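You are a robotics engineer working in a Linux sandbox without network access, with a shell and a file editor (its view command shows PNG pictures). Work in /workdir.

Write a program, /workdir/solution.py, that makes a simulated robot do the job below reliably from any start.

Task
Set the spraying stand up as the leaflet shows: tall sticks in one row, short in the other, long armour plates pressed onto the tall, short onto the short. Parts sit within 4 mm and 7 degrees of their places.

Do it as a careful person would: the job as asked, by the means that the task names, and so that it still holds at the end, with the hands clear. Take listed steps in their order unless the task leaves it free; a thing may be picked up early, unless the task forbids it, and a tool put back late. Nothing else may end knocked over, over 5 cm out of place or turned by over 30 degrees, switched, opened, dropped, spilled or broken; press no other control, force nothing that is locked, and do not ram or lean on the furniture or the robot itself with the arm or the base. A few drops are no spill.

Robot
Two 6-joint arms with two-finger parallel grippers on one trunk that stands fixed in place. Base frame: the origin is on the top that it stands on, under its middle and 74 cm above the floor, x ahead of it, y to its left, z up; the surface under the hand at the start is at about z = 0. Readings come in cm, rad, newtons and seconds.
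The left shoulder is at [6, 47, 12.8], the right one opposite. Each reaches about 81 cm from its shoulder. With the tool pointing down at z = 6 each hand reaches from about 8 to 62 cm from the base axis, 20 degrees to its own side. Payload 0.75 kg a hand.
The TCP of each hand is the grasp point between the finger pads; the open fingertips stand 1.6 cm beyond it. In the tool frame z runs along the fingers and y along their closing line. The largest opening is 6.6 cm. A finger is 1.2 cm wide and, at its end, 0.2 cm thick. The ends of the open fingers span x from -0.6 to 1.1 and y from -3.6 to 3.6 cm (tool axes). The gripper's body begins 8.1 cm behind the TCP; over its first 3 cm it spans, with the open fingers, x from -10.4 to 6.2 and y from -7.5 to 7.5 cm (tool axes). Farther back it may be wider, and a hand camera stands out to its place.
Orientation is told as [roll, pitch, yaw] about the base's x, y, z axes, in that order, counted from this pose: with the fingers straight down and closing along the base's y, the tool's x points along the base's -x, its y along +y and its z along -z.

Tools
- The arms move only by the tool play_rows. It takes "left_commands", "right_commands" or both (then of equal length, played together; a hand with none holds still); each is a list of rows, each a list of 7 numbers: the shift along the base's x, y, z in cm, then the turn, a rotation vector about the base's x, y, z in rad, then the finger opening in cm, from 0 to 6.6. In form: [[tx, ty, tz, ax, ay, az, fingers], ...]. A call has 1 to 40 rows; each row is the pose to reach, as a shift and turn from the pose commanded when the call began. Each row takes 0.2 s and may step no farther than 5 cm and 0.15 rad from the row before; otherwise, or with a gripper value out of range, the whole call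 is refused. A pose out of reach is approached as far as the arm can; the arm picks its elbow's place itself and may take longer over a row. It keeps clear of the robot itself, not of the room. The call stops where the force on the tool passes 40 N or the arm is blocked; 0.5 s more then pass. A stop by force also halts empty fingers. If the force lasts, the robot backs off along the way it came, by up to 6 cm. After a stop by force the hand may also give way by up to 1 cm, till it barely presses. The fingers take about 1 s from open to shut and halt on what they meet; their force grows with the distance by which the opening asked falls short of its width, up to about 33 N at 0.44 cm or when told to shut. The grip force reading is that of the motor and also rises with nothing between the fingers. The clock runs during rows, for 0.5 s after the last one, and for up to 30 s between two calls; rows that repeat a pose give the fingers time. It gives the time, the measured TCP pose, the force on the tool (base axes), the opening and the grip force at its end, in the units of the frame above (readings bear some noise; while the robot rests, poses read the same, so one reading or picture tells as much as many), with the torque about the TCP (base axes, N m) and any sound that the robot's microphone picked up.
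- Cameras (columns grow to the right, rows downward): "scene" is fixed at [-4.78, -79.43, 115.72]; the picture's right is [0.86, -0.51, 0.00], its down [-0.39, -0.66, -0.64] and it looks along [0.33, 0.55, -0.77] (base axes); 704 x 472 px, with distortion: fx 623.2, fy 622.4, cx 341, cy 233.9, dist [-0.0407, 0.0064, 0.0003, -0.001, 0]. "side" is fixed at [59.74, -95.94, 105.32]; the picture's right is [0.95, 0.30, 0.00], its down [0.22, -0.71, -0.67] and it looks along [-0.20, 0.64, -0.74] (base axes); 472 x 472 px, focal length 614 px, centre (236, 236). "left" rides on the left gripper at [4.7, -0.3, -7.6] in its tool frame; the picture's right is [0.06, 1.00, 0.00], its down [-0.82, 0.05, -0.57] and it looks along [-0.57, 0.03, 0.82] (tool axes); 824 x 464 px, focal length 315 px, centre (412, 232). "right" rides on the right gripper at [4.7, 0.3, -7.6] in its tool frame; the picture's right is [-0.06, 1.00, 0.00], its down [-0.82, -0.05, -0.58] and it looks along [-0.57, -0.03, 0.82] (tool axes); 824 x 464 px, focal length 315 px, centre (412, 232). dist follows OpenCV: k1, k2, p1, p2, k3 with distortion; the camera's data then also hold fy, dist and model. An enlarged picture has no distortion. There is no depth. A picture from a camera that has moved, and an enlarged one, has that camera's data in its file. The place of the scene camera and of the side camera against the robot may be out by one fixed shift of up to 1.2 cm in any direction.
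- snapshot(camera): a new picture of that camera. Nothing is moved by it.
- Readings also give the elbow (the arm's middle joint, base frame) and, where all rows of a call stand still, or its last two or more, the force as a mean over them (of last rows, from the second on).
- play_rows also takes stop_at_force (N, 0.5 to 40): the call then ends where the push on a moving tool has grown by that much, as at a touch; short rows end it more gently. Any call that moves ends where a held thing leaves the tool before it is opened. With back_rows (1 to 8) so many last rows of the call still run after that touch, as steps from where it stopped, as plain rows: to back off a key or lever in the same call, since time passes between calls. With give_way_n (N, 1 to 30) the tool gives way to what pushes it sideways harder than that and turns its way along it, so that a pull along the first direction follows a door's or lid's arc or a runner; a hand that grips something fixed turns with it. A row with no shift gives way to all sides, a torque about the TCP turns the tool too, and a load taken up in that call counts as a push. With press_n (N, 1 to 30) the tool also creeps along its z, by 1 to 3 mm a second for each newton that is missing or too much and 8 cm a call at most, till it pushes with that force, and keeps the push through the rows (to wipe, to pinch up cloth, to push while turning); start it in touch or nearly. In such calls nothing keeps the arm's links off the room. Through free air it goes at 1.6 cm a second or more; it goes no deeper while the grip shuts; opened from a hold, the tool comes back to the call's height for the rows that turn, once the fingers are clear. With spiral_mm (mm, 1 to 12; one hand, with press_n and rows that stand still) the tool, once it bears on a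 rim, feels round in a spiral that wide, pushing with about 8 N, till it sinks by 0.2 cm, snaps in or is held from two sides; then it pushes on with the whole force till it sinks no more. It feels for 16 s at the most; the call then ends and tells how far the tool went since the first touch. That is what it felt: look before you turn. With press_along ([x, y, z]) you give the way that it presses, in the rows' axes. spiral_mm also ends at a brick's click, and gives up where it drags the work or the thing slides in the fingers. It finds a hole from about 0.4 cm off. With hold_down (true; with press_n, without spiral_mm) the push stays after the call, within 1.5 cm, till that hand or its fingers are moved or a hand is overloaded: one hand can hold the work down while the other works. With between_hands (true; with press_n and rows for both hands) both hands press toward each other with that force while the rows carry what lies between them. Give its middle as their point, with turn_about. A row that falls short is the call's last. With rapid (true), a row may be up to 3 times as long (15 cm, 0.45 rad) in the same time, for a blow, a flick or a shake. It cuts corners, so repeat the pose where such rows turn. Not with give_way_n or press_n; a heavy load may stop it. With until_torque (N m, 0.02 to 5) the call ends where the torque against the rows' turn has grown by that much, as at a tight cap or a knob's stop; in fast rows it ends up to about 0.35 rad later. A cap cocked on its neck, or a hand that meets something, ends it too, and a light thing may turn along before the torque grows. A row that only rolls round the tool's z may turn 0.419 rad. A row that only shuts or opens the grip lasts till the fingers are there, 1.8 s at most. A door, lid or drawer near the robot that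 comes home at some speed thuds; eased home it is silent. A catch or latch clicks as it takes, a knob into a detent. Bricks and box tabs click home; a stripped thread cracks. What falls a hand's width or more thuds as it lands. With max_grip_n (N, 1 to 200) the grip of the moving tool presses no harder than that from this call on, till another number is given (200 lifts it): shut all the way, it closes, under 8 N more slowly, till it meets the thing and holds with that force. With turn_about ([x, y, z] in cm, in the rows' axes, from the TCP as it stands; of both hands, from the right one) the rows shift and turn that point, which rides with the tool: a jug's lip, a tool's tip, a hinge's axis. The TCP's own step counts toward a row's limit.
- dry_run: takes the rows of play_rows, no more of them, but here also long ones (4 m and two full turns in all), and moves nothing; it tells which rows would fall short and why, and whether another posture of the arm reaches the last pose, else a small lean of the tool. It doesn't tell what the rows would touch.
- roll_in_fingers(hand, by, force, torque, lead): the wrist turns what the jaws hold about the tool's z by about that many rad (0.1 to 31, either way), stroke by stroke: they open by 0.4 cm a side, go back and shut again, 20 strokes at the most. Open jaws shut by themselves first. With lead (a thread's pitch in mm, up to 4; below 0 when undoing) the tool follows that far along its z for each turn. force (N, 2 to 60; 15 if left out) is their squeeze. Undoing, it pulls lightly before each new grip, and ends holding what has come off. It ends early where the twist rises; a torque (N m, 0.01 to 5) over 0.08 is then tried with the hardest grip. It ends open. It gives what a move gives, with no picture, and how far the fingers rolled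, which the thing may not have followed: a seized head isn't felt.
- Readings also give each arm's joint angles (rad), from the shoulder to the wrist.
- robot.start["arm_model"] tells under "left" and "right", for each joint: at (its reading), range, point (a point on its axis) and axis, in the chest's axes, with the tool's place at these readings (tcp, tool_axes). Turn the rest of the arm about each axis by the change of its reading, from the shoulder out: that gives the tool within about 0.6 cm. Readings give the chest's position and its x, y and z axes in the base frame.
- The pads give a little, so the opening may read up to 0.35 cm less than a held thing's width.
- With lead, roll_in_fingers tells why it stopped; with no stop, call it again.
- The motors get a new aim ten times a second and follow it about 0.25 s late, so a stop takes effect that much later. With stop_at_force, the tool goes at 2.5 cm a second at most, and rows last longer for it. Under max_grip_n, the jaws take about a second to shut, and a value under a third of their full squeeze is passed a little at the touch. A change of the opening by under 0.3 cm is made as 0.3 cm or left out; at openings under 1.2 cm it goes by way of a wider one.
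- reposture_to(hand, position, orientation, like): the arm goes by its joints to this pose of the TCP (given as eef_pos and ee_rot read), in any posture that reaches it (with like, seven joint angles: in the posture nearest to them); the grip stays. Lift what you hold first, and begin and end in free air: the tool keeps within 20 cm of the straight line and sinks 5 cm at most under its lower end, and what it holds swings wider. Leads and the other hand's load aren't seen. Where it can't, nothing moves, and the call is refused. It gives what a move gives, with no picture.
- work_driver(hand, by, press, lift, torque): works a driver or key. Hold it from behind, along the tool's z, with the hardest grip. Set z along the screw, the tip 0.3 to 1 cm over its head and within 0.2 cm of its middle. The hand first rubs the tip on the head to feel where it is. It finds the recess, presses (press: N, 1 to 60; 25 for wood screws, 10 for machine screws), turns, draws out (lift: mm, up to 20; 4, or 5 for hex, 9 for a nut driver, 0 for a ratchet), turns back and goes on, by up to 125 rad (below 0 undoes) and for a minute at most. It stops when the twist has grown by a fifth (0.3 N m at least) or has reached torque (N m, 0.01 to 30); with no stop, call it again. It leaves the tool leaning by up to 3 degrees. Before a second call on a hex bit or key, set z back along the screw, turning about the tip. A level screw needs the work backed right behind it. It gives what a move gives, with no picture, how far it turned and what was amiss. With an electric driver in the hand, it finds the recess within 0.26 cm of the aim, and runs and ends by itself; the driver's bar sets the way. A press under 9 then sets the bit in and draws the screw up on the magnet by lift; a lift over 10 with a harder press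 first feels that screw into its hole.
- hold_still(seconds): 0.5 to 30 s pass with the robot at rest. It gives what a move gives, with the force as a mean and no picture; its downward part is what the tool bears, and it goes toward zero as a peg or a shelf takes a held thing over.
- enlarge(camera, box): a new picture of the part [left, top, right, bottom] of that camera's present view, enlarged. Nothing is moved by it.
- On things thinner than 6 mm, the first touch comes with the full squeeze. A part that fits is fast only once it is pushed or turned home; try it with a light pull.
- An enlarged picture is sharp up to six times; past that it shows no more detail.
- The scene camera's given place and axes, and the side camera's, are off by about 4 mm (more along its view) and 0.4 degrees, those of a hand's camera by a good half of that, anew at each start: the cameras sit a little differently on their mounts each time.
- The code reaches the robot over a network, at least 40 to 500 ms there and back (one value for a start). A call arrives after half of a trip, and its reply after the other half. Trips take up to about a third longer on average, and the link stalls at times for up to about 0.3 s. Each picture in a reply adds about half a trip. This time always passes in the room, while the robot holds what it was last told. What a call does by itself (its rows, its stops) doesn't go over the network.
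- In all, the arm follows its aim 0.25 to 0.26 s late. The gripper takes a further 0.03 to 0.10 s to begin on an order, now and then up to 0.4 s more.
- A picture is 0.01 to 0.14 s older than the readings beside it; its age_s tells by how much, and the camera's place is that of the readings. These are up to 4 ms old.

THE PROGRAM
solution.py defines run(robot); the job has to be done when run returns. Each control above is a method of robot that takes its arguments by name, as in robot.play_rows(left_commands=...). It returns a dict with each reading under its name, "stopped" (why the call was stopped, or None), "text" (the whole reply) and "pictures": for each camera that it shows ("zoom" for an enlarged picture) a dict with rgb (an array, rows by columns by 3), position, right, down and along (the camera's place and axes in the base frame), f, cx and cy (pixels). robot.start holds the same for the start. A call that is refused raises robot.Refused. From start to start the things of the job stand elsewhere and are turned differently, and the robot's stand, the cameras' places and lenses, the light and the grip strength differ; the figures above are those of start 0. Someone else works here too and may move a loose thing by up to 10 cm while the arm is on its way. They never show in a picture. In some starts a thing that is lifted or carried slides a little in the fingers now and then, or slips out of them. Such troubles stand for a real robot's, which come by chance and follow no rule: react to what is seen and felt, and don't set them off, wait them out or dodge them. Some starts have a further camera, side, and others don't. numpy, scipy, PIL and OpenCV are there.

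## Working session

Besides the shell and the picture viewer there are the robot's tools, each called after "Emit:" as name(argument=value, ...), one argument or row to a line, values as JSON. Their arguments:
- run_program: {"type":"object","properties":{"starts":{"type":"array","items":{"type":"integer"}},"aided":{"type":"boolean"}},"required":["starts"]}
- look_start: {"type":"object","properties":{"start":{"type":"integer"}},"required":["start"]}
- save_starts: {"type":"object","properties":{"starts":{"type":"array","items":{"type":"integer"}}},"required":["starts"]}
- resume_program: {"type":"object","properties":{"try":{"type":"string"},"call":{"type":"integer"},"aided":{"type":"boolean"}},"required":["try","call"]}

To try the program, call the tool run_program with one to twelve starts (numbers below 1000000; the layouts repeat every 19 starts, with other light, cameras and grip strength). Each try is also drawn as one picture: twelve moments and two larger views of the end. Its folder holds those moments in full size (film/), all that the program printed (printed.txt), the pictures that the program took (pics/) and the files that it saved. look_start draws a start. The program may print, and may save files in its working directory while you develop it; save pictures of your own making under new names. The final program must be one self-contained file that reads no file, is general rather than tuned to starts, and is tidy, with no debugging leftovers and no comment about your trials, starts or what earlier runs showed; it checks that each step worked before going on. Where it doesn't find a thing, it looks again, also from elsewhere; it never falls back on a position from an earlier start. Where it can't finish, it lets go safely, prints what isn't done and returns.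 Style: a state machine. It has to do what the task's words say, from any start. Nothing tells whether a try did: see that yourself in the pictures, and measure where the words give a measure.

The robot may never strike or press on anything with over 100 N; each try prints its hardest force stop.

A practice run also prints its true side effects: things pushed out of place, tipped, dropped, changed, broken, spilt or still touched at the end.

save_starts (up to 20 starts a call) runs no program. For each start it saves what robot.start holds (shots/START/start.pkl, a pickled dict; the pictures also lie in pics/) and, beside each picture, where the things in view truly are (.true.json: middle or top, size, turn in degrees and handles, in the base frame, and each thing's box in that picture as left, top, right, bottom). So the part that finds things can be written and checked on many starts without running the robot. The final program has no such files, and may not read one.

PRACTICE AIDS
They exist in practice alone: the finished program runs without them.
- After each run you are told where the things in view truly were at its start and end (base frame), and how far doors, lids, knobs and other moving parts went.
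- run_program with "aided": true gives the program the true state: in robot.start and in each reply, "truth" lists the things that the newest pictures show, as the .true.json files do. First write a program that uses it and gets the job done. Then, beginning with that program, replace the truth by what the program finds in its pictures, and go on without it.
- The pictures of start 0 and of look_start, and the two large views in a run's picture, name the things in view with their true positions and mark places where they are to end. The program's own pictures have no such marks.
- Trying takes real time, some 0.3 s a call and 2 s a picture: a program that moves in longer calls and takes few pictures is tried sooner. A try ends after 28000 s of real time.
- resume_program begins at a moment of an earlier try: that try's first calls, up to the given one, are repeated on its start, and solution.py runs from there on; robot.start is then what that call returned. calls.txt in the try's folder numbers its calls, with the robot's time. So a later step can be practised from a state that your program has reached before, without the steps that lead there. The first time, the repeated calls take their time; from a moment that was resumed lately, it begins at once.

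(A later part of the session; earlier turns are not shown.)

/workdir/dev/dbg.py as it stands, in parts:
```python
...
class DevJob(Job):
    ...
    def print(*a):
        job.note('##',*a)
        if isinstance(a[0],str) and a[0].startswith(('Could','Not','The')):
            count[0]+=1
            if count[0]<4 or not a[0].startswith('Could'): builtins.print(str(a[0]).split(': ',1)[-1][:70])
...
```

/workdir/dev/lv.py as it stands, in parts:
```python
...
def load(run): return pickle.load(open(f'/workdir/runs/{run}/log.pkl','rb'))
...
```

```bash
cd /workdir && python3 - <<'EOF'
import pickle,numpy as np
np.set_printoptions(precision=2,suppress=True,linewidth=200)
C=pickle.load(open('runs/050_start192/calls.pkl','rb'))
for a,b in ((405,420),(438,452),(468,483),(496,514)):
    print('--')
    for i in range(a,b):
        n,k,r=C[i]
        if n=='snapshot': print(i,'snap');continue
        h='right' if 'right_commands' in k else 'left';rows=np.array(k[h+'_commands'])
        print(i,h[0],len(rows),rows[-1][[0,1,2,6]],'pos',np.array(r[h+'_eef_pos']),'F',np.array(r[h+'_force']),'op',r[h+'_opening'],r[h+'_grasp_force'],r.get('heard',''),(r['stopped'] or '')[:60])
EOF
ls dev; ls *.md *.txt 2>/dev/null
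```

```text
--
405 snap
406 r 3 [-0.15 -0.16 -0.03  0.  ] pos [38.62 -1.9  10.54] F [6.7 9.2 0.3] op 1.71 33.1  
407 snap
408 r 5 [ 0.09  0.1  -0.82  0.  ] pos [38.78 -1.73 10.46] F [4.8 4.9 2. ] op 1.71 33.0  
409 r 5 [-0.07 -0.09 -0.94  0.  ] pos [38.65 -1.88  9.5 ] F [4.5 5.3 1.7] op 1.71 32.8  
410 r 3 [ 0.03  0.02 -0.47  0.  ] pos [38.65 -1.88  9.16] F [3.8 5.9 2.7] op 1.71 33.0  
411 snap
412 r 3 [ 0.03 -0.16 -0.66  0.  ] pos [38.66 -1.83  9.13] F [4.3 5.7 9.3] op 1.71 33.3  
413 r 3 [-0.08 -0.14 -0.57  0.  ] pos [38.65 -1.87  9.12] F [ 1.9  2.8 10.5] op 1.71 32.7  
414 r 3 [-0.08 -0.11 -0.48  0.  ] pos [38.66 -1.87  9.11] F [ 5.4  6.8 15.6] op 1.71 32.9  
415 r 3 [-0.08 -0.11 -0.43  0.  ] pos [38.6  -1.93  9.02] F [-1.5 -2.1 13.3] op 1.71 32.3 snap 
416 r 3 [0.38 0.59 2.81 0.  ] pos [38.64 -1.89  9.25] F [ 3.1  3.6 -0.7] op 1.71 33.2  
417 r 3 [0.  0.  0.  3.3] pos [38.71 -1.83  9.27] F [4.  4.6 0.6] op 3.31 0.0  
418 r 8 [ 0.18 -0.43  6.04  3.3 ] pos [39.15 -2.29 14.47] F [ 5.6  6.8 -1.2] op 3.31 0.1  
419 snap
--
438 r 3 [-0.05 -0.1  -0.    0.  ] pos [ 38.54 -12.56  10.5 ] F [1.6 2.5 2.5] op 1.71 33.5  
439 r 3 [0.1  0.09 0.01 0.  ] pos [ 38.58 -12.52  10.47] F [2.4 0.7 1.6] op 1.71 33.0  
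440 r 3 [0.01 0.01 0.   0.  ] pos [ 38.62 -12.5   10.48] F [-0.3  0.8  0.5] op 1.71 32.8  
441 snap
442 r 5 [-0.17 -0.14 -0.71  0.  ] pos [ 38.5  -12.7    9.87] F [1.7 1.5 2.9] op 1.71 32.8  
443 r 5 [-0.   -0.03 -0.61  0.  ] pos [ 38.52 -12.72   9.47] F [0.7 1.6 3.5] op 1.71 33.0  
444 r 3 [ 0.12  0.13 -0.32  0.  ] pos [ 38.67 -12.53   9.3 ] F [1.9 2.5 9.5] op 1.71 33.4  
445 snap
446 r 3 [-0.22 -0.11 -0.5   0.  ] pos [ 38.66 -12.53   9.26] F [ 0.6  0.9 11.4] op 1.71 32.9  
447 r 3 [-0.14 -0.12 -0.47  0.  ] pos [ 38.61 -12.64   9.17] F [ 3.9  2.3 15.1] op 1.71 32.8 snap 
448 r 3 [0.39 0.31 1.48 0.  ] pos [ 38.61 -12.64   9.18] F [0.6 0.2 3.4] op 1.71 32.6  
449 r 3 [0.  0.  0.  3.3] pos [ 38.6  -12.48   9.19] F [2.9 3.1 2.3] op 3.31 0.1  
450 r 8 [0.06 0.09 5.73 3.3 ] pos [ 38.55 -12.43  13.81] F [ 5.9  6.7 -0.1] op 3.31 0.1  
451 snap
--
468 r 5 [ 0.   -0.   -0.69  0.  ] pos [38.66 -7.43 11.47] F [0.4 0.7 3.1] op 1.71 32.9  
469 r 5 [-0.03 -0.04 -0.68  0.  ] pos [38.54 -7.55 10.59] F [1.9 1.  2.5] op 1.71 32.8  
470 snap
471 r 5 [-0.09 -0.12 -0.76  0.  ] pos [38.32 -7.78  9.67] F [-6.9 -6.3 -1.1] op 1.71 33.0  
472 r 5 [ 0.18  0.18 -0.57  0.  ] pos [38.84 -7.26  9.63] F [ 3.5  4.7 10. ] op 1.71 33.2  
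473 r 3 [-0.13 -0.11 -0.24  0.  ] pos [38.72 -7.29  9.59] F [3.4 1.9 8.8] op 1.71 33.3  
474 snap
475 r 3 [-0.1  -0.17 -0.58  0.  ] pos [38.66 -7.38  9.51] F [ 1.8  2.  13.5] op 1.71 32.8  
476 r 3 [-0.06 -0.1  -0.58  0.  ] pos [38.64 -7.46  9.49] F [-3.4 -4.2 13.8] op 1.71 32.5  
477 r 3 [-0.03 -0.05 -0.44  0.  ] pos [38.7  -7.4   9.49] F [-1.6 -1.8 17.5] op 1.71 33.3  
478 r 3 [-0.07 -0.07 -0.39  0.  ] pos [38.63 -7.49  9.43] F [ 0.3  0.1 24.7] op 1.71 32.5 snap 
479 r 3 [0.28 0.39 2.6  0.  ] pos [38.62 -7.54  9.46] F [3.4 3.3 4. ] op 1.71 33.2  
480 r 3 [0.  0.  0.  3.3] pos [38.53 -7.63  9.34] F [3.2 3.3 1.4] op 3.31 0.0  
481 r 8 [ 0.09 -1.29  5.55  3.3 ] pos [38.57 -8.99 13.83] F [-0.4  0.3 -5. ] op 3.31 0.1  
482 snap
--
496 r 14 [14.61 28.91 -3.23  1.7 ] pos [ 46.98 -19.49  20.86] F [-6.2 -6.4 -1.4] op 1.71 0.1  
497 r 13 [ -9.76  23.49 -13.28   1.7 ] pos [37.27  4.15  7.77] F [-1.7 -2.9  0.6] op 1.71 0.1  
498 snap
499 r 6 [ 2.13 -0.59 -1.85  1.7 ] pos [39.58  3.47  5.9 ] F [-1.6 -5.4  1.2] op 1.71 0.1  
500 snap
501 r 6 [ 1.58  0.19 -0.95  1.7 ] pos [41.21  3.65  5.49] F [-2.6 -8.   5.4] op 1.67 0.2  
502 r 3 [-0.03  0.02 -0.46  1.7 ] pos [41.26  3.75  5.47] F [-0.5 -1.8  8.7] op 1.65 0.1  
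503 r 3 [-0.1  -0.04  0.02  1.7 ] pos [41.26  3.75  5.47] F [-1.4 -3.7  8. ] op 1.65 0.1  
504 r 3 [-0.01 -0.05 -0.    1.7 ] pos [41.21  3.8   5.44] F [-0.1 -2.5  7.6] op 1.65 0.1  
505 r 3 [-0.01 -0.04  0.    1.7 ] pos [41.21  3.64  5.46] F [ -2.7 -10.2   7.3] op 1.65 0.0  
506 r 3 [-0.05 -0.17 -0.56  1.7 ] pos [41.25  3.69  5.44] F [ 0.8  2.5 11.4] op 1.63 0.0  
507 r 5 [-0.08 -0.1  -0.7   1.7 ] pos [41.27  3.83  5.42] F [ 2.6  8.  14.6] op 1.6 0.1  
508 r 1 [0.03 0.25 0.92 1.7 ] pos [41.26  3.81  5.43] F [-1.5 -3.5  9.9] op 1.61 0.0  
509 r 3 [0. 0. 0. 0.] pos [40.94  3.77  4.96] F [-0.1  0.2  7.5] op 0.0 23.9  
510 r 3 [0. 0. 0. 3.] pos [40.57  4.32  5.86] F [0.7 3.8 1. ] op 1.86 0.1 pop, thud, thud, thud stopped in row 1 (right hand): the force on the tool passed 
511 r 3 [0. 0. 0. 3.] pos [40.59  4.28  5.87] F [-2.7 -5.5 -0.4] op 2.96 0.1 thud 
512 r 7 [-3.1   0.19  2.93  3.  ] pos [37.6   4.49  7.61] F [ 2.5  7.4 -3.3] op 2.96 0.2 thud, thud, thud, thud 
513 snap
a1.py
a10.py
a11.py
a12.py
a13.py
a14.py
a15.py
a16.py
a17.py
a18.py
a19.py
a2.py
a20.py
a21.py
a22.py
a3.py
a4.py
a5.py
a6.py
a7.py
a8.py
a9.py
b1.py
b2.py
b3.py
b4.py
b5.py
b6.py
b7.py
base.py
build.sh
c1.py
c10.py
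c11.py
c12.py
c13.py
c163.py
c163b.py
c2.py
c3.py
c4.py
c5.py
c6.py
c7.py
c8.py
c9.py
d1.py
d2.py
d3.py
d4.py
d5.py
d6.py
d7.py
dbg.py
e1.py
e2.py
e20.py
e21.py
e22.py
e23.py
e3.py
e4.py
e5.py
e6.py
e7.py
e8.py
ed.py
ed1.py
ed2.py
f1.py
f2.py
f3.py
f4.py
f5.py
f6.py
f7.py
fault.py
fault2.py
fault3.py
fault4.py
fault5.py
g1.py
g10.py
g11.py
g12.py
g13.py
g14.py
g15.py
g16.py
g17.py
g18.py
g2.py
g3.py
g4.py
g5.py
g6.py
g7.py
g8.py
g9.py
h1.py
h2.py
i1.py
j1.py
j2.py
k1.py
k10.py
k11.py
k2.py
k3.py
k4.py
k5.py
k6.py
k7.py
k8.py
k9.py
lib.py
lib_old.py
lv.py
m1.py
m2.py
mkj.py
n1.py
n2.py
n3.py
n4.py
n5.py
n6.py
n6b.py
n7.py
n8.py
p30.py
p31.py
p32.py
p33.py
p34.py
p35.py
p36.py
p37.py
p38.py
p39.py
p40.py
p41.py
q1.py
q10.py
q11.py
q12.py
q2.py
q3.py
q4.py
q5.py
q6.py
q7.py
q8.py
q9.py
r1.py
r2.py
r3.py
r4.py
r5.py
r6.py
r7.py
rel.py
rel2.py
rp.py
s1.py
s2.py
s3.py
s4.py
s5.py
s6.py
s7.py
s8.py
sh1.py
sh2.py
sheet.py
stop.py
t1.py
t2.py
t3.py
t4.py
t5.py
t6.py
t7.py
tap.py
u1.py
u2.py
u3.py
u4.py
u5.py
u6.py
u7.py
unused.py
ut.py
w1.py
w2.py
w3.py
w4.py
w5.py
w6.py
w7.py
w8.py
wu.py
wu2.py
wu3.py
x0.py
x1.py
x1r.py
x2r.py
x3r.py
x_self.py
xj1.py
xj2.py
xj3.py
xj4.py
xj5.py
xj6.py
xj7.py
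xj8.py
zz.py
```

```bash
cd /workdir && cat src/70_plan.py
```

```text
# ----------------------------------------------------------------- planning

BACK_OFF, LIFT = 5.0, 3.2
MARGINS, MARGIN_COSTS = (0.75, 0.4, 0.25), (0.0, 0.5, 2.0)


def corridor(tools):
    """Round each grasp: the poses that the open hand passes, then those of the laden one."""
    return np.array([tools, backed(tools, BACK_OFF / 2), backed(tools, BACK_OFF),
                     shifted(tools, LIFT / 2 * EZ), shifted(tools, LIFT * EZ)])


def cheapest_climb(costs):
    """The cells of a grid on the cheapest way from the middle of its first layer to anywhere in its last one."""
    cells = np.arange(costs.size).reshape(costs.shape)
    pairs = np.hstack([[np.delete(cells, end, axis).ravel() for end in (0, -1)] for axis in range(costs.ndim)])
    graph = coo_matrix((costs.ravel()[pairs].sum(0), pairs), shape=(costs.size, costs.size))
    totals, previous = dijkstra(graph, directed=False, indices=cells[0].size // 2, return_predecessors=True)
    way = [cells[-1].flat[totals[cells[-1]].argmin()]]
    while previous[way[0]] >= 0:
        way.insert(0, previous[way[0]])
    return way


class Room:
    """The free space round one arm."""

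    def __init__(self, world, arm, without=None):
        self.arm = arm
        grounds = world.grounds()
        table, (mat, half) = grounds[:2]
        self.floor = Solids([table, (mat, np.add(half, (0.25, 0.25, 0)))])
        self.things = Solids(grounds[2:] + world.fixtures() + world.part_boxes(without))
        self.parts, self.guards = Solids(world.part_boxes(without)), Solids(world.guards())

    def gaps(self, q, balls):
        """For each posture, how far these balls of the hand keep from the floor and from all else."""
        tools, joints = self.arm.bones(q)
        elbow, wrist = joints[..., 1:2, :], joints[..., 2:, :]
        centres, as_read = (balls[:, :3] @ T[..., :3, :3].swapaxes(-1, -2) + T[..., None, :3, 3]
                            for T in (tools, self.arm.kin.forward(q)))
        forearm = wrist + np.array([[0.2], [0.4], [0.6]]) * (elbow - wrist)
        jutting = (balls[:, 3] > 1) & (np.hypot(balls[:, 0], balls[:, 1]) > 4)
        own = np.linalg.norm(centres[..., jutting, None, :] - forearm[..., None, :, :], axis=-1).min(-1)
        own = np.minimum((own - balls[jutting, 3] - 2.5).min(-1),
                         (self.guards.distance(as_read) - balls[:, 3]).min(-1) + 0.7)
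        others = np.minimum((self.things.distance(centres) - balls[:, 3]).min(-1),
                            self.things.distance(forearm).min(-1) - 3.5)
        return (self.floor.distance(centres) - balls[:, 3]).min(-1), np.minimum(others, own)

    def strain(self, tools, widths):
        """What it costs the arm to take these grasps, as if nothing stood in the way; inf where it can't."""
        tilt = np.arccos(np.clip(-tools[..., 2, 2], -1, 1))
        use = tilt < 63 * DEG
        cost = np.full(use.shape, np.inf)
        if use.any():
            tips = np.vstack([finger_corners(0, side, FINGER[:1]) for side in (-1, 1)])
            spread = np.broadcast_to(widths, use.shape)[use, None, None] / 2 + MARGINS[1]
            tips = tips + spread * np.outer(np.repeat([-1, 1], 4), EY)
            tips = tips @ tools[use][:, :3, :3].swapaxes(1, 2) + tools[use][:, None, :3, 3]
            use[use] = self.floor.distance(tips).min(-1) > 0.06
        if use.any():
            q = self.arm.joints_for(corridor(tools[use])[::2])
            comfort = self.arm.kin.comfort(q).min(0)
            total = (1.5 * ramp(comfort, 0.35, 0.0) ** 2 + 0.15 * np.abs(q[0, :, 3]) + 0.1 * np.abs(q[0, :, 5])
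                     + 2.5 * ramp(tilt[use], 22 * DEG, 63 * DEG) ** 2)
            cost[use] = np.where(comfort > 0.03, total, np.inf)
        return cost

    def crowding(self, tools, width):
        """What the things near the hand add to the cost of these grasps, and how far to open for each."""
        def gap(q, opening):
            floor, others = self.gaps(q, hand_balls(opening))
            return np.minimum(np.where(floor > 0.03, 8 * floor, -1), others).min(0)

        q = self.arm.joints_for(corridor(tools))
        openings = np.minimum(width + 2 * np.array(MARGINS), WIDE_OPEN)
        gaps = np.minimum([gap(q[:3], opening) for opening in openings], gap(q[3:], width))
        costs = 2.5 * ramp(gaps, 1.4, 0.2) ** 2 + 24 * ramp(gaps, 0.25, -0.35) + np.c_[list(MARGIN_COSTS)]
        costs[~(gaps > -0.35)] = np.inf
        return costs.min(0), openings[costs.argmin(0)]

    def obscurity(self, tools, point):
        """From 0 to 1, how nearly other parts hide this point from the hand's camera while both come down."""
        line = point + np.linspace(0.25, 0.9, 12)[:, None, None] * ((tools @ self.arm.eye)[:, :3, 3] - point)
        return ramp(self.parts.distance(np.vstack([line + lift * EZ for lift in (0.8, 2.0)])).min(0), 0.6, 0.1)

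    def opening_for(self, tool, width):
        """How far to open for this one grasp; None if it can't be taken."""
        if np.isfinite(self.strain(tool[None], width)[0]):
            costs, openings = self.crowding(tool[None], width)
            if np.isfinite(costs[0]):
                return openings[0]
        return None

    def way_up(self, hold, rise):
        """Tool poses that lift a held part so far or, where other parts hem it in, thread it out past them."""
        tool, own, heights = self.arm.tool, hold.kind.balls, np.arange(0.75, 13, 0.5)
        column = apply(tool @ hold.T, own[:, :3]) + heights[:, None, None] * EZ
        rise = np.max(heights[(self.parts.distance(column) - own[:, 3]).min(1) < 0.8] + 1, initial=rise)

        def gaps(shifts):
            q = self.arm.joints_for([shifted(tool, shift) for shift in shifts])
            return np.where(self.arm.kin.comfort(q) > 0, self.gaps(q, hold.balls())[1], -1.0)

        straight = gaps(np.outer(heights[heights < rise + 1.5], EZ))
        if straight.min() > 0.2 and straight[-1] > 1:
            return [shifted(tool, rise * EZ)]
        grid = np.moveaxis(np.mgrid[0.75:rise + 0.5:0.5, -5:5.1:0.5, -5:5.1:0.5][[1, 2, 0]], 0, -1)
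        costs = np.array([0.15 + np.exp(-6 * gaps(layer.reshape(-1, 3))) for layer in grid]).reshape(grid.shape[:3])
        costs[-1] = 0.15 + 20 * (costs[-1] - 0.15)
        shifts = grid.reshape(-1, 3)[cheapest_climb(costs)][::-2][::-1]
        bends = np.flatnonzero(np.diff(shifts, 2, axis=0).any(1)) + 1
        return [shifted(tool, shift) for shift in shifts[[0, *bends, -1]]]

    def _leeway(self, waypoints, balls):
        """By how much a path keeps the distance that is asked of it, and its least distance."""
        pieces = [np.linspace(a, b, int(np.abs(b - a).max() / 0.015) + 2) for a, b in zip(waypoints, waypoints[1:])]
        q = np.vstack(pieces)
        floor, others = self.gaps(q, balls)
        gaps = np.minimum(floor, others)
        way = 8 * np.r_[0, np.cumsum(np.abs(np.diff(q, axis=0)).max(1))]
        asked = np.minimum(np.minimum(gaps[0] + way, gaps[-1] + way[-1] - way) - 0.25, 2.0)
        return (gaps - asked).min(), gaps.min() - min(gaps[0], gaps[-1], 0.8)

    def _detours(self, start, goal):
        """Joint waypoints between two postures: the plainest first, then some at random."""
        kin, random = self.arm.kin, np.random.default_rng(0)
        up = np.eye(6)[1] * kin.signs[1]
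        lifts = sorted(itertools.product((0, 0.12, 0.25, 0.45), repeat=2), key=sum)
        drawn_in = kin.inverse(pose(kin.shoulder + (30, 0, 14), tool_rotation(0, 15 * DEG)))
        ends = [np.r_[q[0], drawn_in[1:5], q[5]] for q in (start, goal)]
        yield from ([start + a * up, goal + b * up] for a, b in lifts)
        yield from ([start + a * up, *ends, goal + b * up] for a, b in lifts)
        for _ in range(300):
            shares = np.sort(random.uniform(-0.3, 1.3, (2, 6)).clip(0, 1), 0)
            vias = start + shares * (goal - start) + random.normal(0, 0.15, (2, 6)) + random.uniform(0, 0.4) * up
            if kin.comfort(vias).min() > 0.03:
                yield [start + random.uniform(0, 0.15) * up, *vias, goal + random.uniform(0, 0.15) * up]

    def path(self, goal, balls):
        """Joint waypoints from where the arm is to the posture goal, or None."""
        start, best = self.arm.q, (-np.inf, None)
        if self.arm.kin.comfort(goal) < 0:
            return None
        for count, detour in enumerate(self._detours(start, goal)):
            waypoints = [start, *detour, goal]
            leeway, least = self._leeway(waypoints, balls)
            if least > -0.3 and leeway > best[0]:
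                best = leeway, [b for a, b in zip(waypoints, waypoints[1:]) if np.any(a != b)] or [goal]
            if best[0] >= -0.01 * max(count - 30, 0):
                break
        return best[1]


class Reach:
    """What it costs each arm to hold a part with each grasp in one place; crowding is added when asked for."""
    UNCHECKED = 0.1

    def __init__(self, rooms, kind, place, grasps, settling=(0,)):
        self.rooms, self.place, self.grasps = rooms, place, grasps
        self.base = apply(place.T, kind.hull[:, 2].min() * EZ)
        poses, extras = [], []
        for roll in settling:
            tipped = place.T @ pose(rotation=rot(EX * roll))
            rise = (np.abs(tipped[2, :3]) - np.abs(place.T[2, :3])) @ kind.half
            poses += list(shifted(tipped, rise * EZ) @ kind.SYMMETRIES)
            extras += [0.8 * (roll != 0)] * len(kind.SYMMETRIES)
        self.poses = np.array(poses)
        self.tools = self.poses[:, None] @ grasps.tools
        self.costs = np.array([room.strain(self.tools, grasps.widths) for room in rooms]) + np.c_[extras]
        if place.in_hole or place.mount:
            self.costs[..., ~grasps.firm] = np.inf
        self.best = self.costs.min(1) + self.UNCHECKED
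        self.choices = {}

    def shun(self, part, failed_grasps):
        """Makes a part dearer by its failures, and most of all the grasps like those that failed."""
        self.costs += 1.5 * part.failures
        for arm, tool in failed_grasps:
            cosines = (np.einsum("...ij,ij->...", self.tools[..., :3, :3], tool[:3, :3]) - 1) / 2
            index = [room.arm for room in self.rooms].index(arm)
            near = ramp(np.linalg.norm(self.tools[..., :3, 3] - tool[:3, 3], axis=-1), 4.0, 2.0)
            self.costs[index] += 4 * near * ramp(np.arccos(cosines.clip(-1, 1)), 40 * DEG, 5 * DEG)
        self.best = self.costs.min(1) + self.UNCHECKED

    def check(self, arm, grasp):
        """Works out the true cost; tells whether it was known before."""
        if (arm, grasp) in self.choices:
            return True
        costs = self.costs[arm, :, grasp]
        order = np.argsort(costs)[:max(1, min(12, np.isfinite(costs).sum()))]
        self.best[arm, grasp], self.choices[arm, grasp] = np.inf, None
        if np.isfinite(costs[order[0]]):
            crowding, openings = self.rooms[arm].crowding(self.tools[order, grasp], self.grasps.widths[grasp])
            if self.place.in_hole or self.place.mount:
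                crowding += 1.5 * self.rooms[arm].obscurity(self.tools[order, grasp], self.base)
            k = np.argmin(costs[order] + crowding)
            self.best[arm, grasp] = costs[order[k]] + crowding[k]
            self.choices[arm, grasp] = self.poses[order[k]], openings[k]
        return False


@dataclass
class Leg:
    """One transfer of a part: by which arm and grasp (the tool in the part's axes), and where to."""
    cost: float
    arm: Arm
    part: Part
    grasp: np.ndarray
    width: float
    opening: float
    place: Place


class Planner:
    """Finds the cheapest way for parts of one kind to their places, by way of resting places if need be."""
    LEG_COST = 2.0

    def __init__(self, world, kind, parts):
        self.world, self.kind, self.arms = world, kind, world.arms
        self.rooms = [Room(world, arm) for arm in self.arms]
        self.sources = []
        for part in parts:
            rooms = [Room(world, arm, part) for arm in self.arms]
            self.sources.append(Reach(rooms, kind, Place(part.T, part=part), kind.grasps))
            self.sources[-1].shun(part, world.failed_grasps)
        self.stages = None

    def _stage(self):
        places = self.world.resting_places(self.kind)
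        self.stages = [(Reach(self.rooms, self.kind, place, self.kind.grasps, self.kind.SETTLING),
                        Reach(self.rooms, self.kind, place, self.kind.grasps)) for place in places]

    def _cheapest(self, goals, stages):
        """The cheapest chain of (reach, arm, grasp) by the costs as they are known so far, and its cost."""
        takes, puts = self.sources + [take for _, take in stages], goals + [put for put, _ in stages]
        take = np.array([reach.best for reach in takes]) + self.kind.grasps.costs + self.LEG_COST
        put = np.array([reach.best for reach in puts])
        to_go = np.r_[np.zeros(len(goals)), np.full(len(stages), np.inf)]
        for _ in range(4):
            held = put + to_go[:, None, None]
            totals = (take + held.min(0)).reshape(len(takes), -1)
            to_go[len(goals):] = totals[len(self.sources):].min(1)
        index = totals[:len(self.sources)].min(1).argmin()
        cost, chain = totals[index].min(), []
        while np.isfinite(cost):
            arm, grasp = np.unravel_index(totals[index].argmin(), put.shape[1:])
            target = held[:, arm, grasp].argmin()
            chain += [(takes[index], arm, grasp), (puts[target], arm, grasp)]
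            if target < len(goals):
                break
            index = target - len(goals) + len(self.sources)
        return cost, chain

    def _settled(self, goals, stages):
        while True:
            cost, chain = self._cheapest(goals, stages)
            if all([reach.check(arm, grasp) for reach, arm, grasp in chain]):
                return cost, chain

    def route(self, places, direct=False):
        """The first leg of the cheapest way to any of these places, or None."""
        if not self.sources or not places:
            return None
        goals = [Reach(self.rooms, self.kind, place, self.kind.grasps) for place in places]
        cost, chain = self._settled(goals, [])
        if cost > 2 * self.LEG_COST + 1 and not direct:
            if self.stages is None:
                self._stage()
            cost, chain = self._settled(goals, [stage for stage in self.stages
                                                if all(np.linalg.norm(stage[0].place.T[:2, 3] - place.T[:2, 3]) > 1
                                                       for place in places if place.mount)])
        if not chain:
            return None
        (source, arm, grasp), (target, _, _) = chain[:2]
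        taken, opening = source.choices[arm, grasp]
        part, grasps = source.place.part, self.kind.grasps
        return Leg(cost, self.arms[arm], part, inv(part.T) @ taken @ grasps.tools[grasp],
                   grasps.widths[grasp], opening, target.place)


def find_handle(world, part, place):
    """A leg that takes hold of a part as if it were in this place, or None."""
    grasps = part.kind.grasps
    reach = Reach([Room(world, arm, part) for arm in world.arms], part.kind, place, grasps)
    reach.shun(part, world.failed_grasps)
    while True:
        arm, grasp = np.unravel_index(np.argmin(reach.best + grasps.costs), reach.best.shape)
        if np.isinf(reach.best[arm, grasp]):
            return None
        if reach.check(arm, grasp):
            taken, opening = reach.choices[arm, grasp]
            return Leg(reach.best[arm, grasp], world.arms[arm], part, inv(place.T) @ taken @ grasps.tools[grasp],
                       grasps.widths[grasp], opening, place)


def find_stroke(room, point, heading, length):
    """How the shut fingers best push so far from about this point: the cost, the arm, its first and last pose."""
    random, arm, balls = np.random.default_rng(0), room.arm, hand_balls(0)
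    bounds = {"aside": (-0.45, 0.45), "up": (-0.2, 0.45), "roll": (-0.8, 0.8), "pitch": (-0.8, 0.8), "yaw": (-4, 4)}
    low, high = np.transpose(list(bounds.values()))
    tries = random.uniform(low, high, (900, 5))
    for spread in (0.12, 0.06, 0.03, 0):
        tips, tilts = point + tries[:, :2] @ [np.cross(EZ, heading), EZ], tries[:, 2:4] @ [EX, EY]
        turns = rot(tilts) @ rot(np.outer(tries[:, 4], EZ)) @ tool_rotation(0)
        starts = np.array([pose(tip - R @ TIPS, R) for tip, R in zip(tips, turns)])
        ends = shifted(starts, length * heading)
        q = arm.joints_for([shifted(starts, way * heading) for way in np.linspace(0, length, 6)]
                           + [backed(T, BACK_OFF * share) for T in (starts, ends) for share in (0.5, 1.0)])
        gaps, use = np.full(len(tries), -9.0), arm.kin.comfort(q).min(0) > 0.05
        if use.any():
            floor, others = room.gaps(q[:, use], balls)
            gaps[use] = np.minimum(0.5 * np.sign(floor) + 5 * floor, others).min(0)
        costs = (3 * ramp(gaps, 1.2, 0.0) ** 2 + 20 * np.maximum(0.25 - gaps, 0) + np.linalg.norm(tilts, axis=1)
                 + np.abs(tries[:, 0]) + 2 * ramp(tries[:, 1], 0, 0.45))
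        best = tries[np.argsort(costs)[:15]]
        tries = np.vstack([best, random.normal(np.repeat(best, 14, 0), spread * (high - low)).clip(low, high)])
    k = costs.argmin()
    return costs[k] if gaps[k] > 0.2 else np.inf, arm, starts[k], ends[k]


def find_shove(world, part):
    """The stroke that best brings a lying stick to where it can be taken, or at least away from the stand; or None."""
    kind, axis, best = part.kind, unit(part.T[:3, 2] * [1, 1, 0]), (np.inf, None)
    things = Solids(world.grounds()[2:] + world.part_boxes(part))
    from_stand = part.centre - world.calibration.stand[:3, 3]
    pushes = [(axis, kind.half[2], 7.0), (axis, kind.half[2], 3.5), (np.cross(EZ, axis), kind.RADIUS, 1.1)]
    for (line, half, length), way in itertools.product(pushes, (-1, 1)):
        heading = way * line
        swept = apply(part.T, kind.balls[:, :3]) + np.linspace(0, length, 8)[:, None, None] * heading
        if things.distance(swept).min() < 0.1:
            continue
        handle = find_handle(world, part, Place(shifted(part.T, length * heading)))
        gain = np.linalg.norm(from_stand + length * heading) - np.linalg.norm(from_stand)
        for arm in world.arms if handle or (gain > 0 and line is axis) else []:
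            behind = part.centre - (half + 0.9) * heading
            cost, *stroke = find_stroke(Room(world, arm, part), behind, heading, length + 0.55)
            cost += min(0.3 * handle.cost if handle else np.inf, 8 - 0.4 * gain)
            best = min(best, (cost, stroke), key=lambda option: option[0])
    return best[1]


def find_drops(world, hold):
    """Tool poses, the best first, that bring a part down on a free spot of the mat, however it is held."""
    turns = np.array([pose(rotation=tool_rotation(yaw * DEG, lean * DEG))
                      for yaw in range(0, 360, 30) for lean in range(-50, 51, 10)])
    balls = hold.balls()
    lowest = (turns[:, 2, :3] @ balls[:, :3].T - balls[:, 3]).min(1)
    middles = turns[:, :3, :3] @ hold.T[:3, 3]
    room, drops = Room(world, hold.arm), []
    for spot in world.free_spots(hold.kind):
        tools = shifted(turns, np.c_[spot[:2] - middles[:, :2], MAT_TOP + 0.15 - lowest])
        costs = room.strain(tools, hold.width) + 3 * (middles[:, 2] - lowest)
        usable = np.flatnonzero(np.isfinite(costs))
        if len(usable):
            costs[usable] += room.crowding(tools[usable], hold.width)[0]
            drops += [(costs[k], tools[k]) for k in np.argsort(costs)[:3] if np.isfinite(costs[k])]
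    return [tool for _, tool in sorted(drops, key=lambda drop: drop[0])]


def find_vantage(world, points, weights, at_work, random):
    """The arm and the tool pose from which most of these weighted points show, or None."""
    count, solids, best = 400, world.solids(), (0.0, None)
    targets = points[random.choice(len(points), count, p=weights / weights.sum())]
    tools = np.array([pose(target, tool_rotation(random.uniform(-np.pi, np.pi), random.uniform(-15, 40) * DEG))
                      for target in targets])
    for arm in world.arms:
        camera = arm.camera_in_tool()
        aims = apply(camera, np.outer(random.uniform(16, 25, count), unit((0, -0.3, 1))))
        poses = shifted(tools, -np.einsum("nij,nj->ni", tools[:, :3, :3], aims))
        q = arm.joints_for(poses)
        use = arm.kin.comfort(q) > 0.1
        poses, q, cameras = poses[use], q[use], poses[use] @ camera
        x, y, z = np.moveaxis((points - cameras[:, None, :3, 3]) @ cameras[:, :3, :3], -1, 0)
        clear_of_fingers = (y < -0.15 * z) | (np.abs(x) < 0.28 * z)
        worth = weights * (np.abs(x) < 1.15 * z) * (np.abs(y) < 0.65 * z) * clear_of_fingers
        worth *= ramp(z, 55, 20) * steepness(cameras[:, None, :3, 3], points) ** 2
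        worth *= (1 + 0.3 * (arm is at_work)) / (1 + 0.08 * np.abs(q - arm.q).max(-1, keepdims=True))
        ranking = np.argsort(-worth.sum(1))[:40]
        if len(ranking):
            roomy = np.minimum(*Room(world, arm).gaps(q[ranking], hand_balls(WIDE_OPEN))) > 1.8
            for k in ranking[roomy][:12]:
                eye = cameras[k, :3, 3]
                score = np.sum(worth[k] * (solids.hit(eye, points - eye) > 0.95))
                best = max(best, (score, (arm, poses[k])), key=lambda entry: entry[0])
    return best[1]
```

```bash
cd /workdir && for f in dev/xj{1,2,3,4,5,6,7,8}.py dev/j1.py dev/j2.py dev/tap.py; do echo "== $f $(wc -l <$f)"; head -c 700 $f; echo; done
```

```text
== dev/xj1.py 16
import numpy as np
def run(robot):
    V=np.array([-0.215,-0.473,-1.693,-0.028,0.017,0.006]);cur=[np.zeros(6)];prev=[None]
    def state(r):
        T=r['truth'];st=sorted([t for t in T if t['name'].startswith('tall')],key=lambda t:t['centre'][1])
        p=max([t for t in T if 'plate' in t['name']],key=lambda t:t['centre'][2]);return st,p
    prev[0]=state(robot.start)[0]
    def go(*fr,side=(0,0)):
        P=[V*f+np.r_[side,0,0,0,0] for f in fr]
        r=robot.play_rows(right_commands=[list(p-cur[0])+[0.0] for p in P]);cur[0]=P[-1]
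        st,p=state(r);J=max(abs((a['yaw']-b['yaw']+180)%360-180) for a,b in list(zip(st,prev[0]))[1:]);prev[0]=st
        return f"{p['centre'][2]-11.2:.1f}/{r
== dev/xj2.py 11
import numpy as np
def run(robot):
    prev=[None]
    def state(r):
        T=r['truth'];st=sorted([t for t in T if t['name'].startswith('tall')],key=lambda t:t['centre'][1])
        p=max([t for t in T if 'plate' in t['name']],key=lambda t:t['centre'][2]);return st,p
    prev[0]=state(robot.start)[0]
    for k in K:
        r=robot.play_rows(**k)
        st,p=state(r);J=max(abs((a['yaw']-b['yaw']+180)%360-180) for a,b in list(zip(st,prev[0]))[1:]);prev[0]=st
        print(r['t'],r['right_eef_pos'],r['right_force'],J,r.get('heard',''))

== dev/xj3.py 19
import numpy as np,pickle,time
def run(robot):
    V=np.array([-0.215,-0.473,-1.693,-0.028,0.017,0.006]);cur=[np.zeros(6)];prev=[None];log=[];g=np.random.default_rng(1);t0=time.time()
    def state(r):
        T=r['truth'];st=[t for t in T if t['name'].startswith('tall')]
        p=max([t for t in T if 'plate' in t['name']],key=lambda t:t['centre'][2]);return st,p
    prev[0]=state(robot.start)[0]
    def go(*fr,side):
        P=[V*f+side for f in fr]
        r=robot.play_rows(right_commands=[list(p-cur[0])+[0.0] for p in P]);cur[0]=P[-1]
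        st,p=state(r);J=max([abs((a['yaw']-b['yaw']+180)%360-180) for a,b in list(zip(st,prev[0]))[1:]] or [0]);prev[0]=st
        log.append((fr,side,J,p,
== dev/xj4.py 24
import numpy as np,pickle,time
def run(robot):
    cur=[np.zeros(6)];prev=[None];log=[];g=np.random.default_rng(1);t0=time.time()
    def state(r):
        T=r['truth'];st=[t for t in T if t['name'].startswith('tall')]
        p=max([t for t in T if 'plate' in t['name']],key=lambda t:t['centre'][2]);return st,p
    prev[0]=state(robot.start)[0];hole=np.array(prev[0][0]['centre'][:2])
    def go(P,tag):
        d=P-cur[0];r=robot.play_rows(right_commands=[list(d*f)+[0.0] for f in (0.25,0.75,1,1)]);cur[0]=P
        st,p=state(r);J=max([abs((a['yaw']-b['yaw']+180)%360-180) for a,b in list(zip(st,prev[0]))[1:]] or [0]);prev[0]=st
        log.append((tag,P,J,p,st,{k:r[k] for k in r if k.startswit
== dev/xj5.py 26
class JoltJob(DevJob):
    def sticks(s):
        S=s.world.calibration.stand;T=s.robot.last.get('truth') or []
        return [t for t in T if 'stick' in t['name'] and abs(apply(inv(S),t['centre'])[1])<10 and abs(apply(inv(S),t['centre'])[0])<4 and np.linalg.norm((t['centre']-s.over_place(0))[:2])>2]
    def press(s):
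        hold,arm=s.hold,s.arm;snaps=arm.snaps;out=''
        for n in range(11):
            if n:
                arm.creep(hold.foot,s.over_place(1.5),stride=0.7)
                if n%2: s.robot.hold_still(seconds=20)
                arm.trim(hold.foot,s.over_place(0))
            A=s.sticks()
            arm.creep(hold.foot,s.over_place(0.0))
            B=s.sticks();J=0
  
== dev/xj6.py 9
import numpy as np
def run(robot):
    def show(tag,r):
        T=r['truth'];st=[t for t in T if t['name'].startswith('tall')];p=min([t for t in T if 'plate' in t['name']],key=lambda t:np.linalg.norm(np.subtract(t['centre'],r['right_eef_pos'])))
        print(tag,r['t'],r['right_eef_pos'],r['right_force'],p['centre'],p['tilt'],' '.join(f"{t['centre'][2]}/{t['tilt']}/{t['yaw']:.0f}" for t in st),r.get('heard',''))
    show('start',robot.start)
    V=np.array([-0.083,-0.065,-0.56,-0.009,0.007,0.001,0])
    show('push',robot.play_rows(right_commands=[list(V*4)]))
    for k in range(2): show('still',robot.play_rows(right_commands=[[0]*7]))

== dev/xj7.py 30


Job.MAX_TROUBLES=20
class DevJob(DevJob):
    touches=0
    def press(s):
        hold,arm=s.hold,s.arm;snaps=arm.snaps
        s.world.calibration.loosen_stand()
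        v=0 if s.touches<4 else int(s.random.integers(3))
        s.touches+=1
        s.note('VAR',v,s.place.mount[1],len(s.robot.calls))
        if v==0: arm.creep(hold.foot,s.over_place(0.05))
        elif v==1: arm.creep(hold.foot,s.over_place(0.05),stride=1.6)
        else: arm.creep(hold.foot,s.over_place(0.05),stride=0.25)
        arm.run([arm.command]*3)
        if arm.snaps>snaps:
            hold.part.home=True;return State.RELEASE
        arm.creep(hold.foot,s.over_place(1.4),stride=0.7)
        arm.glide(shifted(arm.t
== dev/xj8.py 37


STEPS={TALL_STICK:range(0,4),SHORT_STICK:range(4,8),LONG_PLATE:range(0,4),SHORT_PLATE:range(4,8)}
_ready=World.is_ready
World.is_ready=lambda w,kind,place:_ready(w,place.mount[0] if place.mount else kind,place)
class DevJob(DevJob):
    used=None
    def press(s):
        hold,arm=s.hold,s.arm;snaps=arm.snaps
        s.used=s.used or set()
        if getattr(hold,'final',False): return super().press()
        first=not hasattr(hold,'goal')
        if first: hold.goal=s.place
        h=s.place.mount[1]
        s.note('VAR',int(first),int(h not in s.used),h,len(s.robot.calls));s.used.add(h)
        s.world.calibration.loosen_stand()
        arm.creep(hold.foot,s.over_place(0.0))
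        if a
== dev/j1.py 9
from lv import *
run,k=sys.argv[1],int(sys.argv[2]);st=int(run.split('start')[1]);L=load2(run);e=L[k];v=view2(e);w,a=world3(e,st)
part=min(w.loose,key=lambda p:np.linalg.norm(p.centre-e['target'][1][:3,3]))
print('study',w.study(part,v),part.centre,part.T[2,:3]);w.scan(v)
print([(p.kind.name,p.centre,p.T[2,:3]) for p in w.loose if p.kind is part.kind])
for p in [p for p in w.loose if p.kind is part.kind]:
    l=Planner(w,p.kind,[p]).route(w.open_places(p.kind));print(p.centre,l and (l.cost,l.arm.name,l.width,yl(p.T@l.grasp)))
sheet([crop_draw(v,part.centre,90,3,lambda d:d(outline_pts(part.kind,part.T,v),(255,0,255)))],1)
f=[i for i,x in enumerate(L) if any(np.linalg.norm(T[:2,3]-(36.26,-.26)
== dev/j2.py 11
from lv import *
run,k=sys.argv[1],int(sys.argv[2]);st=int(run.split('start')[1]);L=load2(run);e=L[k];v=view2(e);w,a=world3(e,st)
part=min(w.loose,key=lambda p:np.linalg.norm(p.centre-e['target'][1][:3,3]))
s=w.sight_of(v,part);print(s is None)
G=[(part.kind,part.T)]
for blob,point in w._blobs(v,'grey',part):
    if np.linalg.norm(point-part.centre)<2: G+=w._guesses(v,blob,point,'grey')
for kd,T in G:
    f=w.fit_resting(kd,T,[s]);print(kd.name,f.T[:3,3],f.T[2,:3],f'{f.seen:.2f} {f.found:.2f} mis {kd.mismatch(s,f.T):.2f}',w._is_borne(f),kd.shows_in(s,f.T),f"{s.colour_at('grey',kd.core(f.T)).mean():.2f}")
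sheet([np.dstack([s.masks[m] for m in ('grey','wood','free')]).astype(np.uint8),np.clip(
== dev/tap.py 37


State = enum.Enum("State", {**{s.name: s.value for s in State}, "TAP": "bed a stick in its hole"})


def _check(self):
    view = self.look()
    if self.place.mount:
        self.world.verify(self.place.mount, view)
    self.world.scan(view)
    mount = self.place.mount
    if mount in self.world.mounted and isinstance(mount[0], Stick) and not self.world.mounted[mount].home:
        return State.TAP
    return State.CHOOSE


def _tap(self):
    arm, mount = self.arm, self.place.mount
    part, seat = self.world.mounted[mount], self.world.seat(*mount)
    part.home = True
    tool, top = arm.tool, apply(seat, part.kind.half * EZ)
    tip = min(finger_corners(0, 1, FINGER[:1])[::2], key=lam
```

```bash
cd /workdir && cat src/80_hold.py; grep -n "^class Stick" -A32 src/50_things.py; grep -n "^class Plate" -A25 src/50_things.py; grep -n "HOLES\|STAND_\|RING_" src/40_locate.py src/10_head.py src/30_view.py | head -8
```

```text
# ------------------------------------------------------- a part in the fingers

class Hold:
    """A part between the fingers; T is its pose in the tool's axes."""
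    PADS = pose((0.15, 0, 0.9))

    def __init__(self, arm, part, width):
        self.arm, self.part, self.kind, self.width = arm, part, part.kind, width
        self.T = inv(arm.tool) @ part.T
        self.T[1, 3] = 0.0
        if isinstance(self.kind, Stick):
            axis = unit(self.T[:3, 2] * [1, 0, 1])
            self.T[:3, :3] = np.c_[np.cross(EY, axis), EY, axis]
            self.pinch = apply(self.T, apply(inv(self.T), self.PADS[:3, 3]) * EZ)
        self.taken = self.T
        self.attempts, self.snaps = 0, arm.snaps

    @property
    def snapped(self):
        """Whether the part has been heard to click home."""
        return self.arm.snaps > self.snaps

    @property
    def lost(self):
        return self.arm.opening < 0.6

    @property
    def square(self):
        """Whether the opening is what the part's width lets expect."""
        return abs(self.arm.opening + 0.12 - self.width) < 0.14

    @property
    def firm(self):
        """Whether the part is held so that it can be mounted; a stick's lower end has to be in the picture."""
        if isinstance(self.kind, Stick):
            _, down, along = apply(inv(self.arm.eye) @ self.T, self.kind.low * EZ)
            return -0.72 < down / along < -0.14
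        return (abs(self.T[1, 1]) > np.cos(7 * DEG) and self.T[2, 2] < -0.5
                and abs(apply(inv(self.T), self.PADS[:3, 3])[0]) < 1.0)

    @property
    def foot(self):
        """The middle of the part's underside, in the tool's axes."""
        return apply(self.T, -self.kind.half * EZ)

    def balls(self):
        own = np.c_[apply(self.T, self.kind.balls[:, :3]), self.kind.balls[:, 3]]
        return np.vstack([hand_balls(self.width), own])

    def _fit_stick(self, view):
        """A stick slides along itself and swings about the pads: its coloured run tells how far."""
        kind = self.kind
        across, _, along = apply(inv(self.T), self.pinch)
        start, pinch = view.tool @ self.T @ pose(across * EX), along * EZ
        fit = fit_pose(kind, start, [view], start @ pose(pinch), (1e-3, 0.25, 1e-3, 3 * DEG, 1e-3, 1e-3), (0.3, 0.15))
        if not view.shows(apply(fit.T, kind.low * EZ)):
            return fit
        pivot = fit.T @ pose(pinch)
        turns, slides = (grid.ravel() for grid in np.meshgrid(np.arange(-40, 40.1, 1) * DEG, np.arange(-3, 3, 0.1)))
        depths = np.array([-0.4, -0.2, -0.1, 0.1, 0.2, 0.4, 0.8, 1.5])
        front = np.sign(apply(inv(pivot), view.eye)[0]) * 0.4
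        probes = np.array([(front, y, z) for y in (-0.45, 0.45) for z in np.r_[kind.low + depths, kind.high - depths]])
        points = apply(pivot, (probes - pinch + slides[:, None, None] * EZ) @ rot(np.outer(turns, EY)).swapaxes(1, 2))
        wrong = np.where(view.shows(points), np.abs(view.colour_at(kind.colour, points) - np.tile(depths > 0, 4)), 0.15)
        k = np.argmin(wrong.sum(1) + 0.6 * np.abs(slides) + 3 * np.abs(turns))
        frame = pivot @ pose(rotation=rot(EY * turns[k]))
        sigma = (0.2, 0.25, 0.5, 3 * DEG, 10 * DEG, 1e-3)
        return fit_pose(kind, frame @ pose(slides[k] * EZ - pinch), [view], frame, sigma, (0.25, 0.12, 0.12))

    def _fit_plate(self, view):
        pads = view.tool @ self.PADS
        askew = 1.5 * DEG if self.square else 15 * DEG
        sigma = (0.25, 0.1 if self.square else 0.25, 0.25, askew, 8 * DEG, askew)

        def fitted(step):
            start = nudged(pads, np.array(step, float)) @ inv(self.PADS) @ self.taken
            return fit_pose(self.kind, start, [view], pads, sigma, (0.4, 0.2, 0.1))

        fit = fitted([0] * 6)
        if fit.found < 0.9:
            steps = [(x, 0, z, 0, turn * DEG, 0) for x in (-0.7, 0, 0.7) for z in (-0.7, 0, 0.7)
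                     for turn in (-25, 0, 25)]
            other = max(map(fitted, steps), key=lambda fit: fit.found * fit.seen)
            if other.found * other.seen > fit.found * fit.seen + 0.15:
                fit, self.taken = other, inv(view.tool) @ other.T
        return fit

    def measure(self, view, world):
        """Fits the part's pose in the fingers anew, and hides it in the view; tells whether it showed."""
        whole = copy.copy(view)
        whole.masks = dict(view.masks, free=np.pad(~view.blank()[2:-2, 2:-2], 2))
        sight = world.sight(whole, apply(view.tool, self.T[:3, 3]), self.kind.half.max() + 4) or whole
        fit = self._fit_stick(sight) if isinstance(self.kind, Stick) else self._fit_plate(sight)
        stick_stays = isinstance(self.kind, Stick) and is_near(view.tool @ self.T, fit.T, 0.15, 2 * DEG)
        shown = fit.found > (0.25 if stick_stays else 0.5)
        if shown:
            self.T = inv(view.tool) @ fit.T
        box = apply(view.tool @ self.T, CORNERS * (self.kind.half + 0.3))
        view.masks["free"] = view.masks["free"] & ~view.silhouette(box)
        return shown


56:class Stick:
57-    """A painting stick along its z: peg, coloured body, collar, pointed pin."""
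58-    RADIUS, PEG, COLLAR, PIN, CAUGHT = 0.6, 1.6, 0.3, 1.0, 0.45
59-    SYMMETRIES = np.array([flat_pose(0, 0, turn * DEG) for turn in range(0, 360, 15)])
60-    RESTS, SETTLING = [rot(EY * 90 * DEG)], [0]
61-    STRAY = 0.0
62-
63-    def __init__(self, name, length, colour):
64-        self.name, self.colour = name, colour
65-        self.half = np.array([self.RADIUS, self.RADIUS, length / 2])
66-        self.low, self.high = self.PEG - length / 2, length / 2 - self.PIN - self.COLLAR
67-        self.seat = -self.low
68-        self.hull = np.vstack([circle(z * EZ, self.RADIUS, 8)[0] for z in (self.low, self.high)])
69-        self.balls = np.array([[0, 0, z, self.RADIUS] for z in np.linspace(0.5 - length / 2, length / 2 - 0.5, 9)])
70-        width, body = 2 * self.RADIUS, self.high - self.low
71-        high = [(grasp((self.high - drop) * EZ, 0, lean, 0.95), width,
72-                 0.1 * drop + ramp((body - drop) * np.sin(lean * DEG), 3.6, 5.0) + 0.3 * (lean < 10), True)
73-                for lean in (5, 15, 24, 32, 39, 46, 53) for drop in (1.3, 2.4)]
74-        by_tips = [(grasp((self.high - 2.4) * EZ, 0, lean, 0.15), width, 1.5, 0 < lean < 70)
75-                   for lean in (-45, -38, 52, 60, 67, 90)]
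76-        anywhere = [(grasp(z * EZ, 0, lean, 0.15), width, 3.0, False)
77-                    for z in np.linspace(self.low + 0.35, self.high - 0.3, 6) for lean in range(40, 141, 10)]
78-        askew = [(pose(z * EZ, rot(EX * twist * DEG)) @ grasp(np.zeros(3), 0, lean, 0.2), width + 0.15, 5.0, False)
79-                 for z in np.linspace(self.low + 1.2, self.high - 1.2, 3) for lean in (70, 90, 110)
80-                 for twist in (-16, 16)]
81-        rolled = [(grasp(z * EZ, roll, lean, 0.15), width, 3.5, False) for lean in range(60, 121, 15)
82-                  for z in np.linspace(self.low + 0.35, self.high - 0.3, 4) for roll in (-5, 5)]
83-        self.grasps = Grasps(high + by_tips + anywhere + askew + rolled)
84-
85-    @staticmethod
86-    def end_on(T, eye):
87-        """Whether too little of the body shows from there."""
88-        return abs(unit(eye - T[:3, 3]) @ T[:3, 2]) > np.cos(14 * DEG)
197:class Plate:
198-    """An armour plate: a channel along its x, open towards -z, with a round socket in its middle."""
199-    WALL, SOCKET = 0.2, 0.66
200-    ATTITUDES = [rot(axis * angle * DEG) for axis, angle in
201-                 ((EX, 0), (EX, 90), (EX, -90), (EX, 180), (EY, 90), (EY, -90))]
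202-    SYMMETRIES = np.array([flat_pose(0, 0, turn * DEG) for turn in (0, 180)])
203-    RESTS, SETTLING = ATTITUDES[:2], [0, -15 * DEG, 15 * DEG]
204-    STRAY = 0.6
205-    colour = "grey"
206-
207-    def __init__(self, name, length, stick):
208-        self.name, self.stick = name, stick
209-        self.half = x, y, z = np.array([length / 2, 0.9, 0.65])
210-        self.seat = stick.seat + stick.high + stick.COLLAR + z
211-        self.hull = CORNERS * self.half
212-        self.balls = np.array([[a, b, 0, z] for a in np.linspace(0.5 - x, x - 0.5, 5) for b in (-0.35, 0.35)])
213-        leans, depths = np.arange(-180, 180, 7.5), (0.45, 0.3, 0.15, -0.1)
214-        across = [(grasp(np.zeros(3), 0, lean, depth), 2 * y, 2 * (0.45 - depth), abs(lean) < 50 and depth > 0)
215-                  for lean in leans for depth in depths]
216-        endwise = [(grasp(np.zeros(3), 90, lean, depth), length, 2 * (0.45 - depth) + 0.8, False)
217-                   for lean in leans for depth in depths]
218-        flatwise = [(pose(rotation=side) @ grasp(np.zeros(3), 0, lean, depth), 2 * z, 1.4 - 2 * depth, False)
219-                    for side in self.ATTITUDES[1:3] for lean in leans[np.abs(leans) < 61] for depth in depths[:3:2]]
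220-        self.grasps = Grasps(across + endwise + flatwise)
221-        t, inner, roof = self.WALL / 2, y - self.WALL, z - self.WALL
222-        self.pieces = Solids([(pose((0, 0, z - t)), (x, y, t)), (pose((0, y - t, 0)), (x, t, z)),
src/40_locate.py:68:    ring, surround = (radii > 0.45) & (radii < RING_RADIUS), (radii > 1.1) & (radii < 1.65)
src/40_locate.py:71:        white = top_view(view, "white", STAND_TOP, low, high, scale)
src/40_locate.py:72:        other = sum(top_view(view, name, STAND_TOP, low, high, scale) for name in ("white", "mat", "wood"))
src/40_locate.py:82:                place = np.r_[a - apply(flat_pose(0, 0, yaw), HOLES[first])[:2], yaw]
src/40_locate.py:83:                misses = np.linalg.norm(apply(flat_pose(*place), HOLES)[:, None, :2] - peaks, axis=2).min(1)
src/40_locate.py:98:        self.rings = stacked(circle(hole, RING_RADIUS, 20) for hole in HOLES)
src/10_head.py:34:STAND_HALF = np.array([5.8, 11.3])
src/10_head.py:35:STAND_TOP = 3.2
```

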